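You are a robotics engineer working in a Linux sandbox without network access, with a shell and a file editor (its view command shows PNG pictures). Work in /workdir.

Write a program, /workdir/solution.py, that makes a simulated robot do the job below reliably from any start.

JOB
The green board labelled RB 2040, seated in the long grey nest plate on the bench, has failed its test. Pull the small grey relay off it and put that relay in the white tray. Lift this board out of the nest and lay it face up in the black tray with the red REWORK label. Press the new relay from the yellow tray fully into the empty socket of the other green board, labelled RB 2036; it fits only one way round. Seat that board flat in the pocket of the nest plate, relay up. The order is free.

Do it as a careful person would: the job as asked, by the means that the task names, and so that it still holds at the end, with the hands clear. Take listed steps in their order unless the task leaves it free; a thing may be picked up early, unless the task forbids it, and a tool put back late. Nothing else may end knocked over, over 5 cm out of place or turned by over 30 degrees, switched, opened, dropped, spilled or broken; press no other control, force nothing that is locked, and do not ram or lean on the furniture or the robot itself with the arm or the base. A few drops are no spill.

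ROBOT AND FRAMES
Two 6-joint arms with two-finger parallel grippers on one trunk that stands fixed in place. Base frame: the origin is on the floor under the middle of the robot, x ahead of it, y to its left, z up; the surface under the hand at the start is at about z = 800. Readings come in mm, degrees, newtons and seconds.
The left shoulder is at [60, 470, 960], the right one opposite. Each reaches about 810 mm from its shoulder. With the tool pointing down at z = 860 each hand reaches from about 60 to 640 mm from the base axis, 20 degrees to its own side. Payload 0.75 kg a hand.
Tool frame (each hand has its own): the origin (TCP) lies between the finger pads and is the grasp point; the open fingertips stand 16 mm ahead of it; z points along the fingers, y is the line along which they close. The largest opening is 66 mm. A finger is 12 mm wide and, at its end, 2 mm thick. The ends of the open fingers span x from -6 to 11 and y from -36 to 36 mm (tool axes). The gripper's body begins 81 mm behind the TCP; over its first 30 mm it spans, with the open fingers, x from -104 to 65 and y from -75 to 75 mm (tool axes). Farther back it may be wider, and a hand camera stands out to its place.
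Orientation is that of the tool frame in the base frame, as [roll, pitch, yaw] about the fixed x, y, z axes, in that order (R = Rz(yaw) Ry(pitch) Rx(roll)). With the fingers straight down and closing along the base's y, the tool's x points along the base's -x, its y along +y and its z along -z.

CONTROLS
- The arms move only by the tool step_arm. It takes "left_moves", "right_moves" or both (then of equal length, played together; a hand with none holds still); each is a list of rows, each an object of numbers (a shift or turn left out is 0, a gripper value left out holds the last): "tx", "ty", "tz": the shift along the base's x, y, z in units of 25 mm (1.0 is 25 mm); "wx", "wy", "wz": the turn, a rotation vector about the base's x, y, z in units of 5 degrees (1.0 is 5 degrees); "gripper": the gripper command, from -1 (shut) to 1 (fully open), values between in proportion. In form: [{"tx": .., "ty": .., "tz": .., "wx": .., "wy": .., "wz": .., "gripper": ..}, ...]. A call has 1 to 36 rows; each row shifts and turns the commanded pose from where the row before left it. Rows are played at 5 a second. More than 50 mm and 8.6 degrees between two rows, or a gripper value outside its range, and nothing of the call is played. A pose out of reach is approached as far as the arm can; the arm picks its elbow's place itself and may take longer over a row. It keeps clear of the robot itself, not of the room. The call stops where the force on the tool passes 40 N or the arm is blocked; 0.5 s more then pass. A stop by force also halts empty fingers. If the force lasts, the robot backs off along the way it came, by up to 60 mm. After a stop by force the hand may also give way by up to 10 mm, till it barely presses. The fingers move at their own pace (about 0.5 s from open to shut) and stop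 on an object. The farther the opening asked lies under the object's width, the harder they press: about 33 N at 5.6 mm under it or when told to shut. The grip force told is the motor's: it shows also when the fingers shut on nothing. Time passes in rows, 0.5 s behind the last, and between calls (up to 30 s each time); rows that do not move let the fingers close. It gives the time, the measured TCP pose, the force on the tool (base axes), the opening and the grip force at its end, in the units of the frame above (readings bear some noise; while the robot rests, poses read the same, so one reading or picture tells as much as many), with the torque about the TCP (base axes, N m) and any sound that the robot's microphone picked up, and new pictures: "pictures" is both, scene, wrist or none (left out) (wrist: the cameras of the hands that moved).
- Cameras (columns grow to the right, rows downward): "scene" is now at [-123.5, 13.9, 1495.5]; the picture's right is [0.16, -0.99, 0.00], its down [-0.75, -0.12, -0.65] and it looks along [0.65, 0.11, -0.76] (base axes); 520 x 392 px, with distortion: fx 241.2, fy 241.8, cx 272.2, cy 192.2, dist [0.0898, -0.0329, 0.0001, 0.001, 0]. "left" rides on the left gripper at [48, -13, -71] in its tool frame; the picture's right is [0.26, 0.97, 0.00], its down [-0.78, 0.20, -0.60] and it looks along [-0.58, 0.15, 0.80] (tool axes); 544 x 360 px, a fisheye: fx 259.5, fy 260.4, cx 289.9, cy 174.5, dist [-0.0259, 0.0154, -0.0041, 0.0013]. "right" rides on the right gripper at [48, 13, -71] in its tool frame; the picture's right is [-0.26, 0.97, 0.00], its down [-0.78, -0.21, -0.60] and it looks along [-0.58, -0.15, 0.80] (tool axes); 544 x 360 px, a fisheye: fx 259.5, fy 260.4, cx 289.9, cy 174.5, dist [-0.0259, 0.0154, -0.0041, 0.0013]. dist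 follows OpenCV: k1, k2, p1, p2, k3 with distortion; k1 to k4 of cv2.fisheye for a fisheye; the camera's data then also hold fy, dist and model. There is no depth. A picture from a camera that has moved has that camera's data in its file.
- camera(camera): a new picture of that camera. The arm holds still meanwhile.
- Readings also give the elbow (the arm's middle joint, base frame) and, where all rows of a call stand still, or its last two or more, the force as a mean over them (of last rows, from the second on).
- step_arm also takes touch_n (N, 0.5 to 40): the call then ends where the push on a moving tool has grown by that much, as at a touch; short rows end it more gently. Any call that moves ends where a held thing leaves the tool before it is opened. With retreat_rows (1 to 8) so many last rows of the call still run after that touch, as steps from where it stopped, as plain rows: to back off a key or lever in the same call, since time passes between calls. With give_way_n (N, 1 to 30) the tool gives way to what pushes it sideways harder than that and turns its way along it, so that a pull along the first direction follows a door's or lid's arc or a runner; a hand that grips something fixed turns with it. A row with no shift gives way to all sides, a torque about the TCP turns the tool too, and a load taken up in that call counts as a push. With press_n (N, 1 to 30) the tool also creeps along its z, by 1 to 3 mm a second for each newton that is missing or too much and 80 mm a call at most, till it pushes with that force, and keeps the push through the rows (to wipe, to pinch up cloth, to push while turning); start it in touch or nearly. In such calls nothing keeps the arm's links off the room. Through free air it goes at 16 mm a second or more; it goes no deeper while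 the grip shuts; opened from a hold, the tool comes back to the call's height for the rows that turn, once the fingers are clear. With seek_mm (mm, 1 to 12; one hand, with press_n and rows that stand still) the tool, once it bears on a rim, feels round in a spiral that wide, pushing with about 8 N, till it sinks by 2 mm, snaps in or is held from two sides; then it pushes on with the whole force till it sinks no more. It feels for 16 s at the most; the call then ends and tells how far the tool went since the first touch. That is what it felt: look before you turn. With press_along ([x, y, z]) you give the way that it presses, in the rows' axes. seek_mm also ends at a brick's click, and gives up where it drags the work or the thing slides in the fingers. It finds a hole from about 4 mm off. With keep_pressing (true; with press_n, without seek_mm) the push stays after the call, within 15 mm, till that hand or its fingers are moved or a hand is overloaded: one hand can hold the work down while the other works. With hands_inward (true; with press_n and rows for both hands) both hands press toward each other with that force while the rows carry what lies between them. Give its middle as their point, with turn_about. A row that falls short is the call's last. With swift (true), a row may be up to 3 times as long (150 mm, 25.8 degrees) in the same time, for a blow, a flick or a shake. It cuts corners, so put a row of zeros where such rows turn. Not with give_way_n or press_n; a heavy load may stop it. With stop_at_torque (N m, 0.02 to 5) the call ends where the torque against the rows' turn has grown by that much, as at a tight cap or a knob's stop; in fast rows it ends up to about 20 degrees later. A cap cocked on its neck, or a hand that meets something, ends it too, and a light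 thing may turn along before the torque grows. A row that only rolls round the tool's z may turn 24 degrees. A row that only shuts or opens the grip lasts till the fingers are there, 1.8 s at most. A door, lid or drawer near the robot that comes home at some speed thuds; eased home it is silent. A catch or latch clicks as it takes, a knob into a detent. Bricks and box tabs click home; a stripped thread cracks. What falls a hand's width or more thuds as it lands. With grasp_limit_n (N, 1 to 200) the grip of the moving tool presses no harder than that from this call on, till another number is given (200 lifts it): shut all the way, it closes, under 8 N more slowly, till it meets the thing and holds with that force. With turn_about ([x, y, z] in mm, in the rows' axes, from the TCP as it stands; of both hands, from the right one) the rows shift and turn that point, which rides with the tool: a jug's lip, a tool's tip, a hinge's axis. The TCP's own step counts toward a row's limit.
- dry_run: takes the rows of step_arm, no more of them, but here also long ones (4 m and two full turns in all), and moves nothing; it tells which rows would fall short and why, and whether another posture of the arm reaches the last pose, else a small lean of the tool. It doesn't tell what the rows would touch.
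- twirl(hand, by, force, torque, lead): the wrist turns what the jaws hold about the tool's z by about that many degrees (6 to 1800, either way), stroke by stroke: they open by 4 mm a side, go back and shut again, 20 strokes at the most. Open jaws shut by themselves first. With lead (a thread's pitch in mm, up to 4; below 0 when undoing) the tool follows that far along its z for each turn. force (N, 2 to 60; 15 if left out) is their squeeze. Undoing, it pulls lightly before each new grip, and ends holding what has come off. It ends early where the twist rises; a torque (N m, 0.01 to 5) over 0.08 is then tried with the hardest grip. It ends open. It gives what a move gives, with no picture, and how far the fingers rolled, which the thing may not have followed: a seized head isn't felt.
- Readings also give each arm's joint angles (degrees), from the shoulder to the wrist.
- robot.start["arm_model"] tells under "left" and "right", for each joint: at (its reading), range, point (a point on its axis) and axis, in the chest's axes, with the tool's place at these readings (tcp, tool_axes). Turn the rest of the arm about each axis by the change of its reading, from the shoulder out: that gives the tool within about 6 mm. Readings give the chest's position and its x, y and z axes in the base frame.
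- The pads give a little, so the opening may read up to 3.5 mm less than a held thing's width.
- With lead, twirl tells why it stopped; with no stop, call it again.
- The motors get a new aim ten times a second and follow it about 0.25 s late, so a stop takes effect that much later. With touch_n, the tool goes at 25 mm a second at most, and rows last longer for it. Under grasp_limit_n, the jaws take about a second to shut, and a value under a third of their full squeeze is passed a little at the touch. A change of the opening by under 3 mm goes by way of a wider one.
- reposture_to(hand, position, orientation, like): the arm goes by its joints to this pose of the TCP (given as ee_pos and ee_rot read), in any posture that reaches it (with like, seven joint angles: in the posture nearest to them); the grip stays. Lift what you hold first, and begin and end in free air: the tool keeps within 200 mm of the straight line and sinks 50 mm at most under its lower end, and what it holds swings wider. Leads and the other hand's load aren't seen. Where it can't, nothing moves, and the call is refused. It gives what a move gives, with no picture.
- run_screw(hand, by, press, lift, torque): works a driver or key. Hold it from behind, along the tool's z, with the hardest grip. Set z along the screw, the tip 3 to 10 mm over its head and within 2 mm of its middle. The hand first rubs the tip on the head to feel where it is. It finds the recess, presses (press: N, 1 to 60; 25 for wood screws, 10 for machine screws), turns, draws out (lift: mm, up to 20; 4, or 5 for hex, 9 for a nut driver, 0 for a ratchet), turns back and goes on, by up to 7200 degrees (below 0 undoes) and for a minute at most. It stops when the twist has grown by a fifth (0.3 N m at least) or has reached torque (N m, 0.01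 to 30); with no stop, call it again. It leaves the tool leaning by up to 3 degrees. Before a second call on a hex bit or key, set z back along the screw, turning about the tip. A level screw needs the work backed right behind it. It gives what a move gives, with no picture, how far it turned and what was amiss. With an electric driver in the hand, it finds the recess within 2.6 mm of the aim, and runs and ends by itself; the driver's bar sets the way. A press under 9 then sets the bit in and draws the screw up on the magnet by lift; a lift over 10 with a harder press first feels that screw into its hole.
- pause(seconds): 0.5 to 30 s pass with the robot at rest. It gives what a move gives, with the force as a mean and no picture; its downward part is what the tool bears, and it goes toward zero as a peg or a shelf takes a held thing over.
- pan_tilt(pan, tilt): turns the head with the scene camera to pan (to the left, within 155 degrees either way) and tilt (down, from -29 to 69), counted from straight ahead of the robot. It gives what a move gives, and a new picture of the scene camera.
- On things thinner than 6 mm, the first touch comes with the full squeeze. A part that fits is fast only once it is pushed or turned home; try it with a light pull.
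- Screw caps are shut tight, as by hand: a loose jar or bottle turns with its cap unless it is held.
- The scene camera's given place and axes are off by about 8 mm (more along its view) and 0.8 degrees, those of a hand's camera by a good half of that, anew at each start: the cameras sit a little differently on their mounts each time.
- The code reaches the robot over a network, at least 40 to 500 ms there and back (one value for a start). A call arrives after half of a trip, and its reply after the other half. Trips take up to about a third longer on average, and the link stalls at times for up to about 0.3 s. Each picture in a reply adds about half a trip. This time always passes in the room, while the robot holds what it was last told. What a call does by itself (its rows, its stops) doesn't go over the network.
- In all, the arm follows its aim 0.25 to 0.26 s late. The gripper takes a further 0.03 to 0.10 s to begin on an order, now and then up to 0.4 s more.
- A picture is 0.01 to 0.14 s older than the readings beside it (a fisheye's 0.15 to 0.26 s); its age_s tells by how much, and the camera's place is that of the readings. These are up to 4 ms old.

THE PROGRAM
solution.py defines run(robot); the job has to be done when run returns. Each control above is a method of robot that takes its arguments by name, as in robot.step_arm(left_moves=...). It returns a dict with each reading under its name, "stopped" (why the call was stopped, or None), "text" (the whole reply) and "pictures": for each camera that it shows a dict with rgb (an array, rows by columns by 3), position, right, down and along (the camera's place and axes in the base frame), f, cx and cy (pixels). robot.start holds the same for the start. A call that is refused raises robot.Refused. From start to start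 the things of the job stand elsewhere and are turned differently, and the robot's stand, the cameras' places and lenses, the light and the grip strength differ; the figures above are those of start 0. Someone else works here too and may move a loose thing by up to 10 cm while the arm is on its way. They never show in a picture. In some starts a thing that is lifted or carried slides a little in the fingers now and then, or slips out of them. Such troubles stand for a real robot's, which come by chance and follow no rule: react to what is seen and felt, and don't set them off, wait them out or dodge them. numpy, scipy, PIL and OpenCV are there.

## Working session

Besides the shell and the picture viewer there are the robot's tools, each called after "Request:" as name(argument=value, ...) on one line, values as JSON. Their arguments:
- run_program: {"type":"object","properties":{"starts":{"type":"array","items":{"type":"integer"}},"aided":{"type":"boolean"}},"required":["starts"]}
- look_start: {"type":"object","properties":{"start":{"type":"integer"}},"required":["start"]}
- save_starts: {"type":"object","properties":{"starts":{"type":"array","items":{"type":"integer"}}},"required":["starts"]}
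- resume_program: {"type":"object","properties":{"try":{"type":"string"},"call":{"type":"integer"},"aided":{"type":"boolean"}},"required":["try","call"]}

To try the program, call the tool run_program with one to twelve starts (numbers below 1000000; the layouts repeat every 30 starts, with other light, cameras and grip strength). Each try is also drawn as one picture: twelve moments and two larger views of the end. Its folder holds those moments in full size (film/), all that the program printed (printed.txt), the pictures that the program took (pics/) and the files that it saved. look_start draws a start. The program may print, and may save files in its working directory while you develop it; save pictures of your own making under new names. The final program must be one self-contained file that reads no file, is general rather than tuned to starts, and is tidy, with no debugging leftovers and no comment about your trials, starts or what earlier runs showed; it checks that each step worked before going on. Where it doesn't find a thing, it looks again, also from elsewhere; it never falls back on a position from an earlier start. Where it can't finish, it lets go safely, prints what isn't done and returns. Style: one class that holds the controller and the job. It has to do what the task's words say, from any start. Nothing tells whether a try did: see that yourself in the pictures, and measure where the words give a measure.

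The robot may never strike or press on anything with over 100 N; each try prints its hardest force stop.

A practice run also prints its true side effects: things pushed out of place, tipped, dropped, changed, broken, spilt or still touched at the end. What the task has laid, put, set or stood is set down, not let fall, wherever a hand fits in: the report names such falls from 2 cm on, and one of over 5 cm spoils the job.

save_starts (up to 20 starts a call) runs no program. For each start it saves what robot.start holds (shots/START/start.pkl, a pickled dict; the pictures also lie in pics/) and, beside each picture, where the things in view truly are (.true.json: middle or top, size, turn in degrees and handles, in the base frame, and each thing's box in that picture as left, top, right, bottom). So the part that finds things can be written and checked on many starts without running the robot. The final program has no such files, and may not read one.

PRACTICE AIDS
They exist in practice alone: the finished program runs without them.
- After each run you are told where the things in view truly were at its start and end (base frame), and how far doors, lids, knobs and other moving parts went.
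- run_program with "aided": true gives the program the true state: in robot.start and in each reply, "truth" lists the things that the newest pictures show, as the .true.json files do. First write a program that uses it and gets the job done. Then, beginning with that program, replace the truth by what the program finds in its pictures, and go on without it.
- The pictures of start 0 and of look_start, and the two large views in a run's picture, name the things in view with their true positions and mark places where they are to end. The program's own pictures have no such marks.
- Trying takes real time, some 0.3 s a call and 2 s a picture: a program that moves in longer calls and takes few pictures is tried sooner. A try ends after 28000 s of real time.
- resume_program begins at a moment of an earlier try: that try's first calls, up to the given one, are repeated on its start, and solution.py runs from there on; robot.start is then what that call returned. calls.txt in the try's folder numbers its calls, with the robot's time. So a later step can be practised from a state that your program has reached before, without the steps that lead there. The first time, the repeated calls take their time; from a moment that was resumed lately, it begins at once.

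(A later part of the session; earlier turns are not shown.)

```bash
cd /workdir; ls; wc -l src/*; cat build.sh; cat src/a_geom.py src/b_fingers.py src/c_board.py
```

```text
__pycache__
build.sh
crop.py
dev
mont.py
mounts.py
old
pics
runs
shots
solution.py
src
start0
tab.py
view
  178 src/a_geom.py
   65 src/b_fingers.py
   93 src/c_board.py
   78 src/c_relay.py
   65 src/c_scene.py
  103 src/d_arm.py
   51 src/e_grips.py
  218 src/m_ctrl.py
  204 src/n_look.py
  138 src/o_plan.py
  308 src/p_job.py
    4 src/z_run.py
 1505 total
#!/bin/sh
cd /workdir
if [ "$1" = final ]; then cat src/[a-z]_*.py > solution.py; else cat src/[a-y]_*.py dev/logwrap.py > solution.py; fi
python -c "import solution"
import re

import cv2
import numpy as np
from scipy import ndimage
from scipy.optimize import least_squares
from scipy.spatial import cKDTree
from scipy.spatial.transform import Rotation

# ---------------------------------------------------------------- rigid poses (mm, degrees)

inv, norm = np.linalg.inv, np.linalg.norm


def pose(turn=None, place=(0, 0, 0)):
    out = np.eye(4)
    out[:3, 3] = place
    if turn is not None:
        out[:3, :3] = turn
    return out


def shift(x=0.0, y=0.0, z=0.0):
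    return pose(place=(x, y, z))


def spin(x=0.0, y=0.0, z=0.0):
    return pose(cv2.Rodrigues(np.radians([x, y, z]).astype(float))[0])


def from_vector(v):
    return shift(*v[:3]) @ spin(*v[3:])


def to_vector(m):
    return np.r_[m[:3, 3], Rotation.from_matrix(m[:3, :3]).as_rotvec(degrees=True)]


def between(a, b):
    """Shift and rotation vector, in the base's axes, that lead from pose a to pose b."""
    return to_vector(pose(b[:3, :3] @ a[:3, :3].T, b[:3, 3] - a[:3, 3]))


def moved(a, step):
    return pose(spin(*step[3:])[:3, :3] @ a[:3, :3], a[:3, 3] + step[:3])


def apply(m, points):
    return np.asarray(points, float) @ m[:3, :3].T + m[:3, 3]


def yaw_of(m):
    return np.degrees(np.arctan2(m[1, 0], m[0, 0]))


def tilt_of(m):
    return np.degrees(np.arccos(np.clip(m[2, 2], -1, 1)))


def flat(x, y, z, yaw):
    return shift(x, y, z) @ spin(z=yaw)


def wrap(angle, period=360.0):
    return (angle + period / 2) % period - period / 2


def grid(*axes):
    return np.stack(np.meshgrid(*axes, indexing='ij'), -1).reshape(-1, len(axes))


def solve(residuals, size, scale=None, prior=None, rounds=4):
    """Gauss-Newton from zero; residuals beyond scale count less, the prior's count in full."""
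    x = np.zeros(size)

    def both(v):
        return np.r_[residuals(v), prior(v)] if prior else residuals(v)

    for _ in range(rounds):
        r = both(x)
        weight = np.ones(len(r))
        if scale:
            count = len(r) - (len(prior(x)) if prior else 0)
            weight[:count] = 1 / np.sqrt(scale ** 2 + r[:count] ** 2)
        slopes = np.stack([(both(x + 1e-3 * e) - r) / 1e-3 for e in np.eye(size)], 1) * weight[:, None]
        x -= np.linalg.solve(slopes.T @ slopes + 1e-6 * np.eye(size), slopes.T @ (r * weight))
    return x


# ---------------------------------------------------------------- cameras

def project(pic, points):
    """Pixels of points given in the camera's frame."""
    x, y, z = np.moveaxis(points, -1, 0)
    k = pic.get('dist', np.zeros(5))
    if pic.get('model') == 'fisheye':
        r = np.hypot(x, y) + 1e-9
        t = np.arctan2(r, z)
        s = t * np.polyval([k[3], k[2], k[1], k[0], 1], t * t) / r
        a, b = x * s, y * s
    else:
        x, y = x / np.maximum(z, 1.0), y / np.maximum(z, 1.0)
        r2 = np.minimum(x * x + y * y, 2.8)
        s = np.polyval([k[4], k[1], k[0], 1], r2)
        a, b = x * s + k[3] * r2, y * s + k[2] * r2
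    return np.stack([pic['f'] * a + pic['cx'], pic.get('fy', pic['f']) * b + pic['cy']], -1)


def rays(pic, pixels):
    """Unit directions, in the frame of a hand's camera, of these pixels."""
    a = (pixels[..., 0] - pic['cx']) / pic['f']
    b = (pixels[..., 1] - pic['cy']) / pic['fy']
    k = pic['dist']
    t = d = np.hypot(a, b) + 1e-9
    for _ in range(6):
        t = d / np.polyval([k[3], k[2], k[1], k[0], 1], t * t)
    return np.stack([np.sin(t) * a / d, np.sin(t) * b / d, np.cos(t)], -1)


def on_plane(pic, camera, pixels, z):
    """x and y where the pixels' rays meet the level plane at height z."""
    d = rays(pic, pixels) @ camera[:3, :3].T
    return camera[:2, 3] + d[..., :2] * ((z - camera[2, 3]) / np.minimum(d[..., 2:], -1e-3))


def sample(image, pixels, mode=cv2.INTER_LINEAR):
    """Image values at an array of pixels of any shape; zero outside the picture."""
    count = pixels.size // 2
    padded = np.zeros((-(-max(count, 1) // 1024) * 1024, 2), np.float32)
    padded[:count] = np.clip(pixels.reshape(-1, 2), -9, 9999)
    values = cv2.remap(image, padded.reshape(-1, 1024, 2), None, mode)
    return values.reshape((-1,) + image.shape[2:])[:count].reshape(pixels.shape[:-1] + image.shape[2:])


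def grey_of(pic):
    return pic['rgb'].astype(np.float32).mean(2)


def blur(image, sigma):
    return cv2.GaussianBlur(image, (0, 0), sigma)


def edge_pixels(pic, seen, edges):
    """Pixels and outward picture normals of edge points (rows of point, tangent, outward)."""
    point, along, out = edges[:, 0], edges[:, 1], edges[:, 2]
    at = project(pic, apply(seen, point))
    tangent = project(pic, apply(seen, point + 0.1 * along)) - at
    normal = tangent[:, ::-1] * [1, -1] / (norm(tangent, axis=1)[:, None] + 1e-12)
    outward = project(pic, apply(seen, point + 0.1 * out)) - at
    return at, normal * np.sign((outward * normal).sum(1))[:, None]


def find_steps(image, at, normal, reach, signed=True):
    """The strongest rise (or, unsigned, change) of the image along each normal: pixel and slope."""
    s = np.arange(-reach - 3, reach + 3.01, 0.125)
    line = at[:, None] + s[None, :, None] * normal[:, None]
    slope = 8 * ndimage.gaussian_filter1d(sample(image, line), 6, axis=1, order=1)[:, 24:-24]
    if not signed:
        slope = norm(slope.reshape(slope.shape[:2] + (-1,)), axis=2)
    best = slope.argmax(1)
    inner = (best > 0) & (best < slope.shape[1] - 1)
    return line[np.arange(len(at)), best + 24], slope.max(1) * inner


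def segment(start, along, steps, outward):
    return [(np.add(start, np.multiply(t, along)), along, outward) for t in steps]


def given_pose(pic):
    axes = np.c_[pic['right'], pic['down'], pic['along']]
    return pose(Rotation.from_matrix(axes).as_matrix(), pic['position'])


def mean_pose(poses):
    poses = np.array(poses)
    return pose(Rotation.from_matrix(poses[:, :3, :3]).mean().as_matrix(), poses[:, :3, 3].mean(0))


# ---------------------------------------------------------------- the fingers, as the hand's camera sees them

TIP = np.array([3.4, 0.0, 16.0])      # middle between the fingers' end edges, tool frame
TIP_HALF = 4.87                       # half the length of an end edge
TIP_THICK = 1.95
FRONT_FLARE, BACK_FLARE, OUTER_FLARE, INNER_FLARE = 0.2, 0.364, 0.438, 0.101


def finger_edges(gap):
    """The outline of both wide open fingers."""
    y, rows = gap / 2, []
    rows += segment(TIP + [0, y, 0], (1, 0, 0), np.linspace(-3, 3, 8), (0, 0, 1))
    rows += segment(TIP + [-TIP_HALF, y, 0], (-BACK_FLARE, INNER_FLARE, -1), np.linspace(2, 44, 20), (-1, 0, 0))
    rows += segment(TIP + [TIP_HALF, y + TIP_THICK, 0], (FRONT_FLARE, OUTER_FLARE, -1),
                    np.linspace(2, 26, 14), (0, 1, 0))
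    rows = np.array(rows, float)
    return np.concatenate([rows, rows * [1, -1, 1]])


def fit_mount(views, given):
    """The camera's pose in the tool frame from (picture, gap) pairs, and the share of outline that agrees."""
    pic, gap = views[0]
    edges = finger_edges(gap)
    _, normal = edge_pixels(pic, inv(given), edges)
    offsets = grid(np.arange(-14, 14.1), np.arange(-11, 11.1), np.arange(-22, 22.1))
    at = project(pic, apply(inv(given), edges[None, :, 0] - offsets[:, None]))
    grey = blur(grey_of(pic), 1.5)
    contrast = np.tanh((sample(grey, at + 3 * normal) - sample(grey, at - 3 * normal)) / 60)
    mount = shift(*offsets[contrast.mean(1).argmax()]) @ given
    for reach in (6, 3, 2):
        found = []
        for pic, gap in views:
            edges = finger_edges(gap)
            at, normal = edge_pixels(pic, inv(mount), edges)
            step, slope = find_steps(grey_of(pic), at, normal, reach)
            found.append((pic, edges[slope > 8, 0], step[slope > 8], normal[slope > 8]))

        def misses(v):
            seen = inv(mount @ from_vector(v))
            return np.concatenate([((project(p, apply(seen, e)) - s) * n).sum(1) for p, e, s, n in found])

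        def prior(v):
            return to_vector(inv(given) @ mount @ from_vector(v)) / [4, 4, 8, 0.25, 0.25, 0.25]

        mount = mount @ from_vector(solve(misses, 6, reach / 8, prior))
    return mount, (abs(misses(np.zeros(6))) < 0.6).sum() / (len(edges) * len(views))


def open_view(pic, mount, gap):
    """1 where the picture shows the room, 0 on the fingers and at the picture's border."""
    height, width = pic['rgb'].shape[:2]
    mask = np.zeros((height, width), np.uint8)
    cv2.circle(mask, (int(pic['cx']), int(pic['cy'])), int(1.06 * pic['f']), 1, -1)
    for side in (1, -1):
        rings = []
        for t in np.arange(0, 73, 8.0):
            xs = (TIP_HALF + FRONT_FLARE * t, -TIP_HALF - BACK_FLARE * t)
            ys = (gap / 2 + INNER_FLARE * t, gap / 2 + TIP_THICK + OUTER_FLARE * t)
            rings.append(project(pic, apply(inv(mount), [TIP + [x, side * y, -t] for x in xs for y in ys])))
        for near, far in zip(rings, rings[1:]):
            cv2.fillConvexPoly(mask, cv2.convexHull(np.round(np.r_[near, far]).astype(np.int32)), 0)
    mask[[0, -1]] = mask[:, [0, -1]] = 0
    return cv2.erode(mask, cv2.getStructuringElement(cv2.MORPH_ELLIPSE, (5, 5))).astype(np.float32)


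# ---------------------------------------------------------------- the boards
# Board frame: origin in the middle of the upper face, x toward the socket's end, y toward the label.

BOARD_HALF = np.array([50.0, 35.0])
BOARD_THICK = 1.6
VIAS = np.pad([
    (27.26, 30.39), (39.83, 30.88), (35.89, 27.11), (38.22, 26.56), (42.91, 26.89), (23.77, 22.95),
    (-31.77, 20.38), (-6.02, 18.82), (9.10, 17.47), (-8.43, 14.69), (42.41, 3.57), (40.42, 1.93), (37.88, 1.42),
    (44.07, -4.96), (39.28, -7.29), (38.85, -13.77), (42.61, -15.67), (44.16, -27.22), (34.04, -5.53),
    (6.51, -7.06), (1.42, -6.90), (-0.34, -3.92), (-3.75, -3.60), (-3.16, -11.34), (-5.06, -14.09),
    (-5.12, -16.25), (1.62, -15.53), (-0.76, -24.49), (-33.06, -29.88), (-37.15, -22.69), (-32.35, -13.73),
    (-27.18, -11.39), (-26.63, 0.32), (-20.65, -15.38), (25.28, -18.38), (-27.10, 19.09), (-21.43, 13.19),
    (-31.87, -10.08), (43.85, -18.89)], ((0, 0), (0, 1)))
PROBES = grid(7.62 * np.arange(-4, 5), (-18, -6.5, 11, 18.8), [-6])    # the nest's probes, in a seated board's frame


def round_peaks(r, where):
    """Pixels of the round peaks of the image r."""
    j, i = np.nonzero((r == cv2.dilate(r, np.ones((3, 3)))) & where)
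    dx, dy = (r[j, i + 1] - r[j, i - 1]) / 2, (r[j + 1, i] - r[j - 1, i]) / 2
    xx, yy = r[j, i + 1] + r[j, i - 1] - 2 * r[j, i], r[j + 1, i] + r[j - 1, i] - 2 * r[j, i]
    xy = (r[j + 1, i + 1] + r[j - 1, i - 1] - r[j + 1, i - 1] - r[j - 1, i + 1]) / 4
    det = np.maximum(xx * yy - xy * xy, 1e-12)
    dots = np.c_[i - (yy * dx - xy * dy) / det, j - (xx * dy - xy * dx) / det]
    return dots[det > 0.15 * (xx + yy) ** 2]


def via_dots(pic):
    """Pixels of the small bright spots that lie on green."""
    rgb = pic['rgb'].astype(np.float32)
    light = np.log(rgb[..., 0] + 0.5 * rgb[..., 1] + 20)
    r = blur(light, 1.0) - blur(light, 2.0)
    green = (greenness(blur(rgb, 1.5)) > 0.07).astype(np.uint8)
    green = cv2.dilate(cv2.morphologyEx(green, cv2.MORPH_CLOSE, np.ones((31, 31))), np.ones((9, 9)))
    return round_peaks(r, (r > 0.012) & (green > 0) & (pic['open'] > 0))


def probe_dots(pic):
    """Pixels of the small dark spots."""
    light = np.log(pic['rgb'][..., 2].astype(np.float32) + 40)
    r = blur(light, 3.6) - blur(light, 1.8)
    return round_peaks(r, (r > 0.06) & (pic['open'] > 0))


def greenness(rgb):
    return (rgb[..., 1] - np.maximum(rgb[..., 0], 0.92 * rgb[..., 2])) / (rgb[..., 1] + 25)


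def fit_marks(pic, marks, dots, seen, tolerance):
    """Refines the pose, in the camera's frame, of a pattern of marks that show as dots; gives it and how many agree."""
    tree, start = cKDTree(dots), seen
    for reach in np.array([2.5, 2.5, 2, 1, 0.4]) + tolerance:
        distance, nearest = tree.query(project(pic, apply(seen, marks)))
        near, spots = marks[distance < reach], dots[nearest[distance < reach]]
        if len(near) < 6:
            return start, 0
        seen = seen @ from_vector(solve(
            lambda v: (project(pic, apply(seen @ from_vector(v), near)) - spots).ravel(), 6, reach / 5,
            lambda v: to_vector(inv(start) @ seen @ from_vector(v)) / [10, 10, 10, 3, 3, 5], 3))
    distance, nearest = tree.query(project(pic, apply(seen, marks)))
    return seen, len(set(nearest[distance < tolerance]))


def search_marks(pic, marks, dots, guess, radius, swing, tolerance=0.5, enough=22):
    """Looks for a flat pattern of marks within radius and swing of a guessed pose in the camera's frame."""
    spots = on_plane(pic, inv(guess), dots, marks[0, 2])
    spots = spots[norm(spots, axis=1) < radius + 62]
    best = guess, 0
    if len(spots) < 8:
        return best
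    cell, guesses = 1.25, [(np.inf, 0, 0, 0, 0)]
    cells = int(2 * radius / cell) + 1
    eye = inv(guess)[:3, 3] - (0, 0, marks[0, 2])
    for yaw, scale in grid(np.arange(-swing, swing + 0.1, 2.5), np.arange(0.88, 1.13, 0.04)):
        votes = (spots[:, None] - scale * apply(spin(z=yaw), marks)[None, :, :2]).reshape(-1, 2)
        votes = ((votes[abs(votes).max(1) < radius] + radius) / cell).astype(int)
        tally = np.bincount(votes[:, 0] * cells + votes[:, 1], minlength=cells * cells).reshape(cells, cells)
        tally = tally[1:, 1:] + tally[:-1, 1:] + tally[1:, :-1] + tally[:-1, :-1]
        place = (np.array(np.unravel_index(tally.argmax(), tally.shape)) + 1) * cell - radius
        guesses.append((tally.max(), *(eye + (np.r_[place, 0] - eye) / scale), yaw))
    for _, x, y, z, yaw in sorted(guesses, reverse=True)[:25]:
        seen, count = fit_marks(pic, marks, dots, guess @ flat(x, y, z, yaw), tolerance)
        if count > best[1]:
            best = seen, count
        if count >= enough:
            break
    return best


def search_board(pic, guess, radius, swing):
    return search_marks(pic, VIAS, via_dots(pic), guess, radius, swing)
```

```bash
cd /workdir; cat src/m_ctrl.py src/n_look.py
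```

```text
# ---------------------------------------------------------------- the controller and the job

HANDS = ('left', 'right')
OTHER = dict(left='right', right='left')
PARKED = dict(left=hand_at((250, 450, 1000)), right=hand_at((250, -450, 1000)))
OLD_BOARD, NEW_BOARD, OLD_RELAY, NEW_RELAY = 'board RB 2040', 'board RB 2036', 'the old relay', 'the new relay'
BOARDS = (OLD_BOARD, NEW_BOARD)
CRUISE = BENCH + 65                                      # fingertips at this height pass over everything
WIDE = 66.0
SEARCH = 0.6 * np.array([(0, 0), (0, 0), (1, 0), (-1, 0), (0, 1), (0, -1), (1, 1), (-1, -1), (1, -1), (-1, 1)])
SAG = np.array([0, 0.11, 0.1, 0, 0, 0])                  # degrees for each mm that a degree lifts the fingertips
FRICTION = np.array([0.18, 0.1, 0.45, 0.2, 0.3, 0.15])   # degrees by which a moving joint trails its aim
LOAD_FRICTION = np.array([0, 0.12, 0, 0, 0, 0])
GIVE = np.array([0.5, 0.5, 0.5, 1.0, 1.0, 1.0])          # degrees for each N m


class Trouble(Exception):
    """A step did not work."""


class RelayJob:
    """Drives both arms and does the job."""

    def __init__(self, robot):
        self.robot = robot
        self.now = dict(robot.start)
        chest = np.array(self.now['chest position'], float)
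        self.chain = {h: arm_chain(self.now['arm_model'][h], chest) for h in HANDS}
        self.read = {h: self.reading(h) for h in HANDS}
        self.command = {h: self.first_command(h) for h in HANDS}
        self.drift = {h: np.zeros((6, 2)) for h in HANDS}
        self.doubt = {h: np.tile(np.diag([0.3, 0.02]), (6, 1, 1)) for h in HANDS}
        self.offsets = {h: np.zeros(6) for h in HANDS}
        self.sightings = {h: [] for h in HANDS}
        self.given = {h: [] for h in HANDS}
        self.mount = {}
        self.place = {}                     # where each thing was last seen; a relay in a socket has no entry
        self.plugged = {OLD_BOARD}          # the boards that bear a relay
        self.held = {}                      # for each hand that holds a thing: its name, pose in the hand, width, origin
        self.untouched = {}                 # for each hand and board: where it first saw the board since it last moved
        self.way_out = {}                   # for a hand that is close to the other: the pose it came from
        self.skew = np.zeros(3)             # what the head's camera is off by

    # ------------------------------------------------------------ where the hands are

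    def reading(self, hand):
        turn = Rotation.from_euler('xyz', self.now[hand + '_ee_rot'], degrees=True).as_matrix()
        return pose(turn, self.now[hand + '_ee_pos'])

    def first_command(self, hand):
        """A hand that points nearly down has sagged a little from a command to point straight down."""
        read = self.read[hand]
        upright = flat(*read[:3, 3] + [0, 0, 5], yaw_of(read) + 180) @ DOWN
        return upright if norm(between(read, upright)[3:]) < 4 else read

    def gap(self, hand):
        return self.now[hand + '_finger_gap']

    def motor_angles(self, hand):
        return inverse(self.chain[hand], self.read[hand])

    def angles(self, hand):
        return self.motor_angles(hand) + self.offsets[hand]

    def tool(self, hand):
        """The tool's true pose, as far as it is known."""
        return forward(self.chain[hand], self.angles(hand))[0]

    def tips(self, hand):
        return apply(self.tool(hand), TIP)

    def calibrate(self, hand):
        """Fits the joints' offsets so that the boards that this hand saw lie flat, low and still."""
        chain, sightings = self.chain[hand], self.sightings[hand]
        groups = np.array([s['group'] for s in sightings])
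        spread = np.array([s['spread'] for s in sightings])[:, None] * [0.8, 0.8, 0.8, 0.4, 0.4, 0.15]

        def misses(change):
            boards = [forward(chain, s['angles'] + self.offsets[hand] + change)[0] @ s['board'] for s in sightings]
            miss = np.array([between(s['about'], b) for s, b in zip(sightings, boards)])
            for group in set(groups):
                miss[groups == group] -= miss[groups == group].mean(0) * [0.95, 0.95, 0, 0, 0, 1]
            miss[:, 2] -= 0.9 * miss[:, 2].mean()
            return (miss / spread).ravel()

        def prior(change):
            return (self.offsets[hand] + change) / [0.8, 0.6, 0.9, 2.5, 1.5, 3.0] / 3

        self.offsets[hand] = self.offsets[hand] + solve(misses, 6, 3.0, prior, 5)

    # ------------------------------------------------------------ moving

    def send(self, hand, commands, opening=None):
        """Plays commanded poses as rows; gives the reason if the robot stopped them."""
        rows, poses = [], [self.command[hand]]
        for command in commands:
            step = between(poses[-1], command)
            parts = int(max(norm(step[:3]) / 48, norm(step[3:]) / 8.3)) + 1
            values = np.r_[step[:3] / 25, step[3:] / 5] / parts
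            for _ in range(parts):
                rows.append(dict(zip(('tx', 'ty', 'tz', 'wx', 'wy', 'wz'), values.tolist())))
                poses.append(moved(poses[-1], step / parts))
        if opening is not None:
            rows[0]['gripper'] = float(np.clip(2 * opening / WIDE - 1, -1, 1))
        for first in range(0, len(rows), 36):
            self.now = self.robot.step_arm(**{hand + '_moves': rows[first:first + 36]})
            self.read = {h: self.reading(h) for h in HANDS}
            stopped = self.now['stopped']
            row = re.search(r'row (\d+)', stopped or '')
            self.command[hand] = poses[:first + (int(row[1]) if row else 36) + 1][-1]
            if stopped:
                halted = OTHER[hand] if f'({OTHER[hand]} hand)' in stopped else hand
                self.command[halted] = self.read[halted]
                return stopped
            if any('out of reach' in key for key in self.now):
                self.command[hand] = self.aim(hand, self.angles(hand))
                return 'out of reach'
        return None

    def aim(self, hand, angles, ways=0.0, force=(0, 0, 0)):
        """The command that brings the joints to these angles when they come these ways (-1 to 1) and push so."""
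        slopes = forward(self.chain[hand], angles)[1]
        bias, extra = self.drift[hand].T
        friction = FRICTION + LOAD_FRICTION * abs(slopes[2])
        lead = SAG * slopes[2] + bias + np.clip(friction + extra, 0.5 * friction, 1.7 * friction) * ways
        lead = lead + GIVE * np.degrees(slopes.T @ force) / 1000
        return forward(self.chain[hand], angles - self.offsets[hand] + lead)[0]

    def learn(self, hand, miss, ways, travel):
        """A Kalman step on each joint's bias and friction, from how far short of its aim it came to rest."""
        for joint, doubt in enumerate(self.doubt[hand]):
            doubt += np.diag([0.002 + 0.004 * min(travel, 40), 0.0002 + 0.0002 * min(travel, 40)])
            effect = np.array([1, ways[joint]])
            gain = doubt @ effect / (effect @ doubt @ effect + (0.02 if abs(ways[joint]) > 0.9 else 0.3))
            self.drift[hand][joint] += gain * np.clip(miss[joint], -2, 2)
            doubt -= np.outer(gain, effect @ doubt)

    def follow(self, hand, path, free=True, **options):
        """Follows rows of joint angles, leading each joint by its friction; in free air it learns from the miss."""
        last = np.clip((path[-1] - path[max(0, len(path) - 4)]) / 0.08, -1, 1)
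        ways = np.r_[np.clip((path[2:] - path[:-2]) / 0.08, -1, 1), [last]]
        aims = [self.aim(hand, path[0], 0.8 * ways[0])] + [self.aim(hand, *row) for row in zip(path[1:], ways)]
        stopped = self.send(hand, aims + [aims[-1]] * 2 + [self.aim(hand, path[-1], 0.2 * last)], **options)
        if free and not stopped:
            self.learn(hand, path[-1] - self.angles(hand), last, abs(path[-1] - path[0]).max())
        return stopped

    def move(self, hand, goal, step=40.0, **options):
        """Takes the fingertips straight to the goal. The joints' friction can set off a stop, so it tries twice."""
        for pace in (step, step / 2):
            path = straight_path(self.chain[hand], self.tool(hand), goal)
            if path is None:
                raise Trouble(f'the {hand} hand cannot reach {np.round(goal[:3, 3])}')
            stopped = self.follow(hand, paced(self.chain[hand], path, pace), **options)
            self.check_grip(hand)
            if not stopped or not options.get('free', True):
                return
        raise Trouble(f'the {hand} arm was stopped: {stopped}')

    def nudge(self, hand, change):
        """Shifts the fingertips a little by the arm's three big joints; the wrist, which moves in jerks, rests."""
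        angles = self.angles(hand)
        turn = np.r_[np.linalg.solve(forward(self.chain[hand], angles)[1][:, :3], change), 0, 0, 0]
        ways = np.clip(turn / 0.12, -1, 1)
        wrist = inverse(self.chain[hand], self.command[hand])[3:]
        count = int(norm(change) / 1.5) + 1
        aims = [self.aim(hand, angles + t * turn, ways) for t in np.r_[np.linspace(0, 1, count + 1), 1, 1, 1]]
        aims = [np.r_[inverse(self.chain[hand], a)[:3], wrist] for a in aims + [self.aim(hand, angles + turn, 0.2 * ways)]]
        if not self.send(hand, [forward(self.chain[hand], a)[0] for a in aims]):
            self.learn(hand, (angles + turn - self.angles(hand)) * [1, 1, 1, 0, 0, 0], ways, 0)

    def push(self, hand, newtons):
        """Builds up a downward push from where the hand rests, and keeps it; with zero, it eases off."""
        angles = self.angles(hand)
        self.send(hand, [self.aim(hand, angles, 0, (0, 0, -newtons * share)) for share in (0.3, 0.55, 0.8, 1, 1)])

    def set_fingers(self, hand, opening):
        self.send(hand, [self.command[hand]] * 3, opening)

    def check_grip(self, hand):
        load = self.held.get(hand)
        if load and self.gap(hand) < load['width'] - 6:
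            self.place[load['name']] = self.tool(hand) @ self.held.pop(hand)['pose']
            raise Trouble(f'{load["name"]} slipped out of the {hand} hand')

    def travel(self, hand, goal, opening=None):
        """Takes an empty hand to the goal by the first of several ways that is clear."""
        chain, start, obstacles = self.chain[hand], self.tool(hand), self.obstacles()

        def raised(tool, height):
            return shift(z=max(0.0, height - apply(tool, TIP)[2])) @ tool

        def leg(a, b):
            path = straight_path(chain, a, b)
            return np.linspace(inverse(chain, a), inverse(chain, b), 81) if path is None else path

        ways = [[raised(start, h), *via, raised(goal, h)]
                for via in ([], [PARKED[hand]]) for h in (CRUISE, CRUISE + 50, CRUISE + 120)]
        for way in [[]] + ways:
            stops = [start, *way, goal]
            legs = [leg(a, b) for a, b in zip(stops, stops[1:]) if not np.allclose(a, b)]
            tools = np.array([forward(chain, angles)[0] for path in legs for angles in path[::4]])
            tips = ball_places(tools, TIP[None])[:, 0]
            astray = norm(tips[:, None, :2] - tips[[0, -1], :2], axis=2).min(1) > 15
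            room = np.array([self.room(hand, tools, obstacles), self.elbow_room(hand, tools) - 35])
            needed = np.minimum(15, room[:, [0, -1]].min(1) - 3)
            if np.all(room.min(1) > needed) and not np.any(astray & (tips[:, 2] < CRUISE - 20)):
                rows = np.concatenate([legs[0][:1]] + [paced(chain, path, 35.0)[1:] for path in legs])
                stopped = self.follow(hand, rows, opening=opening)
                if stopped and norm(self.tips(hand) - tips[-1]) > 60:
                    raise Trouble(f'the {hand} arm was stopped: {stopped}')
                return self.move(hand, goal, 8, opening=opening) if stopped else None
        raise Trouble(f'the {hand} hand has no clear way to {np.round(goal[:3, 3])}')

    def park(self, hand):
        if norm(between(self.tool(hand), PARKED[hand])) > 25:
            self.travel(hand, PARKED[hand])

    # ------------------------------------------------------------ looking with the head

    def head_picture(self):
        """A picture of the head's camera, with the arms and their loads masked."""
        pic = dict(self.robot.camera(camera='scene')['pictures']['scene'])
        pic['pose'] = shift(*-self.skew) @ given_pose(pic)
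        pic['open'] = np.ones(pic['rgb'].shape[:2], np.float32)
        for hand in HANDS:
            tool, balls = self.tool(hand), hand_balls(hand)
            joints = self.chain[hand]['shoulder'], self.now[hand + '_elbow'], apply(tool, (0, 0, -self.chain[hand]['hand']))
            parts = list(zip(ball_places(tool, balls), balls[:, 3] + 15))
            parts += [(point, 50) for a, b in zip(joints, joints[1:]) for point in np.linspace(a, b, 9)]
            if hand in self.held and self.held[hand]['name'] in BOARDS:
                parts += [(point, 12) for point in apply(tool @ self.held[hand]['pose'], BOARD_AREA)]
            for point, radius in parts:
                seen = apply(inv(pic['pose']), point)
                centre = tuple(np.round(project(pic, seen)).astype(int).tolist())
                cv2.circle(pic['open'], centre, int(pic['f'] * radius / max(seen[2], 100)) + 1, 0, -1)
        pic['colours'] = colour_maps(pic)
        return pic

    def head_views(self):
        """Pictures of the bench, first as the head stands and then from other angles."""
        yield self.head_picture()
        for pan in (5, 35, -30, 10):
            self.robot.pan_tilt(pan=pan, tilt=52)
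            yield self.head_picture()

    def survey(self):
        """Finds the trays and both boards. The nest lies behind the trays, so its board is the farther one."""
        for hand in HANDS:
            self.park(hand)
        for pic in self.head_views():
            found = {colour: best_outlines(*outline_scores(pic, colour)) for colour in OUTLINES}
            if all(found[colour] and found[colour][0][1] > 0.52 for colour in TRAYS) and len(found['green']) > 1:
                break
        else:
            raise Trouble('the three trays and the two boards are not all in view')
        self.place.update({colour: found[colour][0][0] for colour in TRAYS})
        loose, nested = sorted((place for place, _ in found['green'][:2]), key=lambda place: place[0, 3])
        self.place[NEW_BOARD] = shift(z=BOARD_THICK) @ loose
        eye = pic['pose'][:3, 3] - nested[:3, 3]
        self.place[OLD_BOARD] = self.place['nest'] = shift(*eye * (NESTED - BENCH) / eye[2]) @ nested
        self.bare = top_view(pic, pic['colours']['bare'], 0)
        guess = self.place['nest']
        pics = self.inspect(self.nearest_hand(nested), OLD_BOARD, 3)
        if max(self.relay_on(pic)[1] for pic in pics) < 0.8:
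            raise Trouble('the board in the nest shows no relay')
        change = np.r_[(self.place[OLD_BOARD] - guess)[:2, 3], 0]
        self.skew = self.skew - change
        for name in (*TRAYS, NEW_BOARD):
            self.place[name] = shift(*change) @ self.place[name]
        self.bare = ndimage.shift(self.bare, change[:2] / BENCH_CELL, order=0)
        self.place['nest'] = self.place[OLD_BOARD]

    def tray_moved(self, colour, pic=None):
        """Looks whether a tray still stands where it stood, and notes its new place if it does not."""
        scores, yaws = outline_scores(pic or self.head_picture(), colour)
        before = self.place[colour]
        nearby = [found for found in best_outlines(scores, yaws) if apart(found[0], before) < 130]
        stayed = at_places(cv2.dilate(scores, np.ones((7, 7))), before[None, :3, 3])[0]
        if nearby and nearby[0][1] > max(0.45, stayed + 0.08):
            self.place[colour] = nearby[0][0]
        return self.place[colour] is not before

    def look_over(self):
        """Notes the new places of trays and boards that have moved."""
        pic = self.head_picture()
        for colour in TRAYS:
            self.tray_moved(colour, pic)
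        self.bare = top_view(pic, pic['colours']['bare'], 0)
        found = [place for place, _ in best_outlines(*outline_scores(pic, 'green'))[:2]]
        strays = [place for place in found if all(apart(place, self.place[name]) > 25 for name in BOARDS)]
        for name in BOARDS:
            if strays and all(apart(place, self.place[name]) > 25 for place in found):
                nearest = min(strays, key=lambda place: apart(place, self.place[name]))
                self.place[name] = shift(z=self.floor_at(nearest) + BOARD_THICK - BENCH) @ nearest

    # ------------------------------------------------------------ looking with the hands

    def picture(self, hand):
        """A picture of the hand's camera, with the camera's true pose and the part not hidden by the fingers."""
        pic = dict(self.robot.camera(camera=hand)['pictures'][hand])
        camera = given_pose(pic)
        self.given[hand].append(inv(self.reading(hand)) @ camera)
        self.read[hand] = camera @ inv(mean_pose(self.given[hand]))
        if hand in self.mount:
            pic['open'] = open_view(pic, self.mount[hand], self.gap(hand))
            pic['pose'] = self.tool(hand) @ self.mount[hand]
        return pic

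    def find_mount(self, hand):
        """Measures how the camera sits to the fingers; that needs something bright behind them."""
        pic = self.picture(hand)
        mount, share = fit_mount([(pic, self.gap(hand))], mean_pose(self.given[hand]))
        if share > 0.75:
            self.mount[hand] = mount
        return share > 0.75

    def viewpoints(self, hand, point):
        """Takes the hand to one good view of the point after another, each unlike those before."""
        self.park(OTHER[hand])
        for yaw, x in ((0, 0), (-50, 40), (50, 40), (0, 80)):
            if hand not in self.mount:
                self.travel(hand, shift(x, 0, -x) @ PARKED[hand] @ spin(z=yaw), WIDE)
                self.find_mount(hand)
        if hand not in self.mount:
            raise Trouble(f'the {hand} camera does not show the fingers clearly')
        views = np.array([flat(*point, yaw) @ hand_at((-back, 0, max(high, CRUISE - point[2])), 0, lean) for yaw, lean, back, high
                          in grid(np.arange(0, 360, 20), (-42, -28, -14, 0, 15), (0, 30, 60, 90), (50, 90))])
        cameras = views @ self.mount[hand]
        sight = point - cameras[:, :3, 3]
        distance = norm(sight, axis=1)
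        aside = np.degrees(np.arccos((sight * cameras[:, :3, 2]).sum(1) / distance))
        slant = np.degrees(np.arccos(-sight[:, 2] / distance))
        cost = self.strain(hand, views, self.obstacles()) + excess(aside, 18) + excess(slant - 35, 12) + excess(distance - 150, 30)
        for _ in range(7):
            if np.isinf(cost.min()):
                return
            view = views[np.argmin(cost + turn_between(views, self.tool(hand)) / 100)]
            cost += 4 * np.exp(-(turn_between(views, view) / 35) ** 2) + 20 * (turn_between(views, view) < 1)
            self.travel(hand, view, WIDE)
            yield

    def inspect(self, hand, name, count=1):
        """Goes and looks at a thing till it has seen it count times, and the arm is calibrated."""
        pics = []
        for _ in self.viewpoints(hand, self.place[name][:3, 3]):
            pic = self.picture(hand)
            if self.see(hand, name, pic):
                pics.append(pic)
            if len(pics) >= count and (name not in BOARDS or len(self.sightings[hand]) >= 3):
                break
        if not pics:
            raise Trouble(f'{name} is not to be seen near {np.round(self.place[name][:2, 3])}')
        return pics

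    def see(self, hand, name, pic=None):
        """Measures where a lying thing is; tells whether it is in view."""
        finder = self.see_board if name in BOARDS else self.see_nest if name == 'nest' else self.see_relay
        return finder(hand, name, pic or self.picture(hand))

    def see_nest(self, hand, name, pic):
        for radius, swing in ((12, 5), (120, 40)):
            seen, count = search_marks(pic, PROBES, probe_dots(pic), inv(pic['pose']) @ self.place[name], radius, swing, 1.5, 34)
            if count > 32:
                self.place[name] = levelled(pic['pose'] @ seen)
                return True
        return False

    def see_board(self, hand, name, pic):
        other = self.place[BOARDS[name == OLD_BOARD]]
        for radius, swing, least in ((8, 5, 11), (40, 180, 14), (120, 180, 14)):
            seen, count = search_board(pic, inv(pic['pose']) @ self.place[name], radius, swing)
            board = pic['pose'] @ seen
            if count >= least and apart(board, other) > 50:
                break
        else:
            return False
        pic['board'], sightings = seen, self.sightings[hand]
        rest = flat(*board[:2, 3], self.floor_at(board) + BOARD_THICK, yaw_of(board))
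        if len(sightings) < 3 or (tilt_of(board) < 3 and abs(board[2, 3] - rest[2, 3]) < 8):
            first = self.untouched.get((hand, name))
            if not first or apart(board, self.place[name]) > (25 if len(sightings) < 3 else 6):
                first = self.untouched[hand, name] = dict(group=len(sightings), about=rest)
            sightings.append(dict(first, spread=1 if count > 17 else 2, angles=self.motor_angles(hand),
                                  board=self.mount[hand] @ seen))
            self.calibrate(hand)
            board = levelled(self.tool(hand) @ self.mount[hand] @ seen)
        self.place[name] = board
        return True

    def see_relay(self, hand, name, pic):
        for radius, swing in ((12, 180), (90, 180)):
            for seen, match in search_relays(pic, inv(pic['pose']) @ self.place[name], radius, swing):
                relay = levelled(pic['pose'] @ seen)
                others = [self.place[board] @ SEATED for board in self.plugged]
                others += [self.place[other] for other in (OLD_RELAY, NEW_RELAY) if other != name and other in self.place]
                if match > 0.9 and all(apart(relay, other) > 12 for other in others):
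                    self.place[name] = relay
                    return True
        return False

    def relay_on(self, pic):
        """How far the relay on the board in this picture is from home, and how well its print shows."""
        seen, match = fit_relay(pic, pic['board'] @ SEATED, [0.3, 0.3, 3, 0.05, 0.05, 2])
        return to_vector(inv(pic['board'] @ SEATED) @ seen), match

    def see_load(self, hand):
        """Measures how the held thing lies in the fingers; gives the picture."""
        pic, load = self.picture(hand), self.held[hand]
        guess = inv(self.mount[hand]) @ load['pose']
        if load['name'] in BOARDS:
            for tilt in [(0, 0)] + [(a * x, a * y) for a in (10, 22) for x, y in ((0, -1), (0, 1), (1, 0), (-1, 0))]:
                seen, count = search_board(pic, guess @ SEATED @ spin(*tilt) @ inv(SEATED), 10, 7.5)
                if count >= 10:
                    load['pose'], pic['board'] = self.mount[hand] @ seen, seen
                    break
        else:
            for seen, match in search_relays(pic, guess, 8, 10)[:1]:
                if match > 0.8:
                    load['pose'] = load['pose'] @ levelled(inv(guess) @ seen)
        return pic
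```

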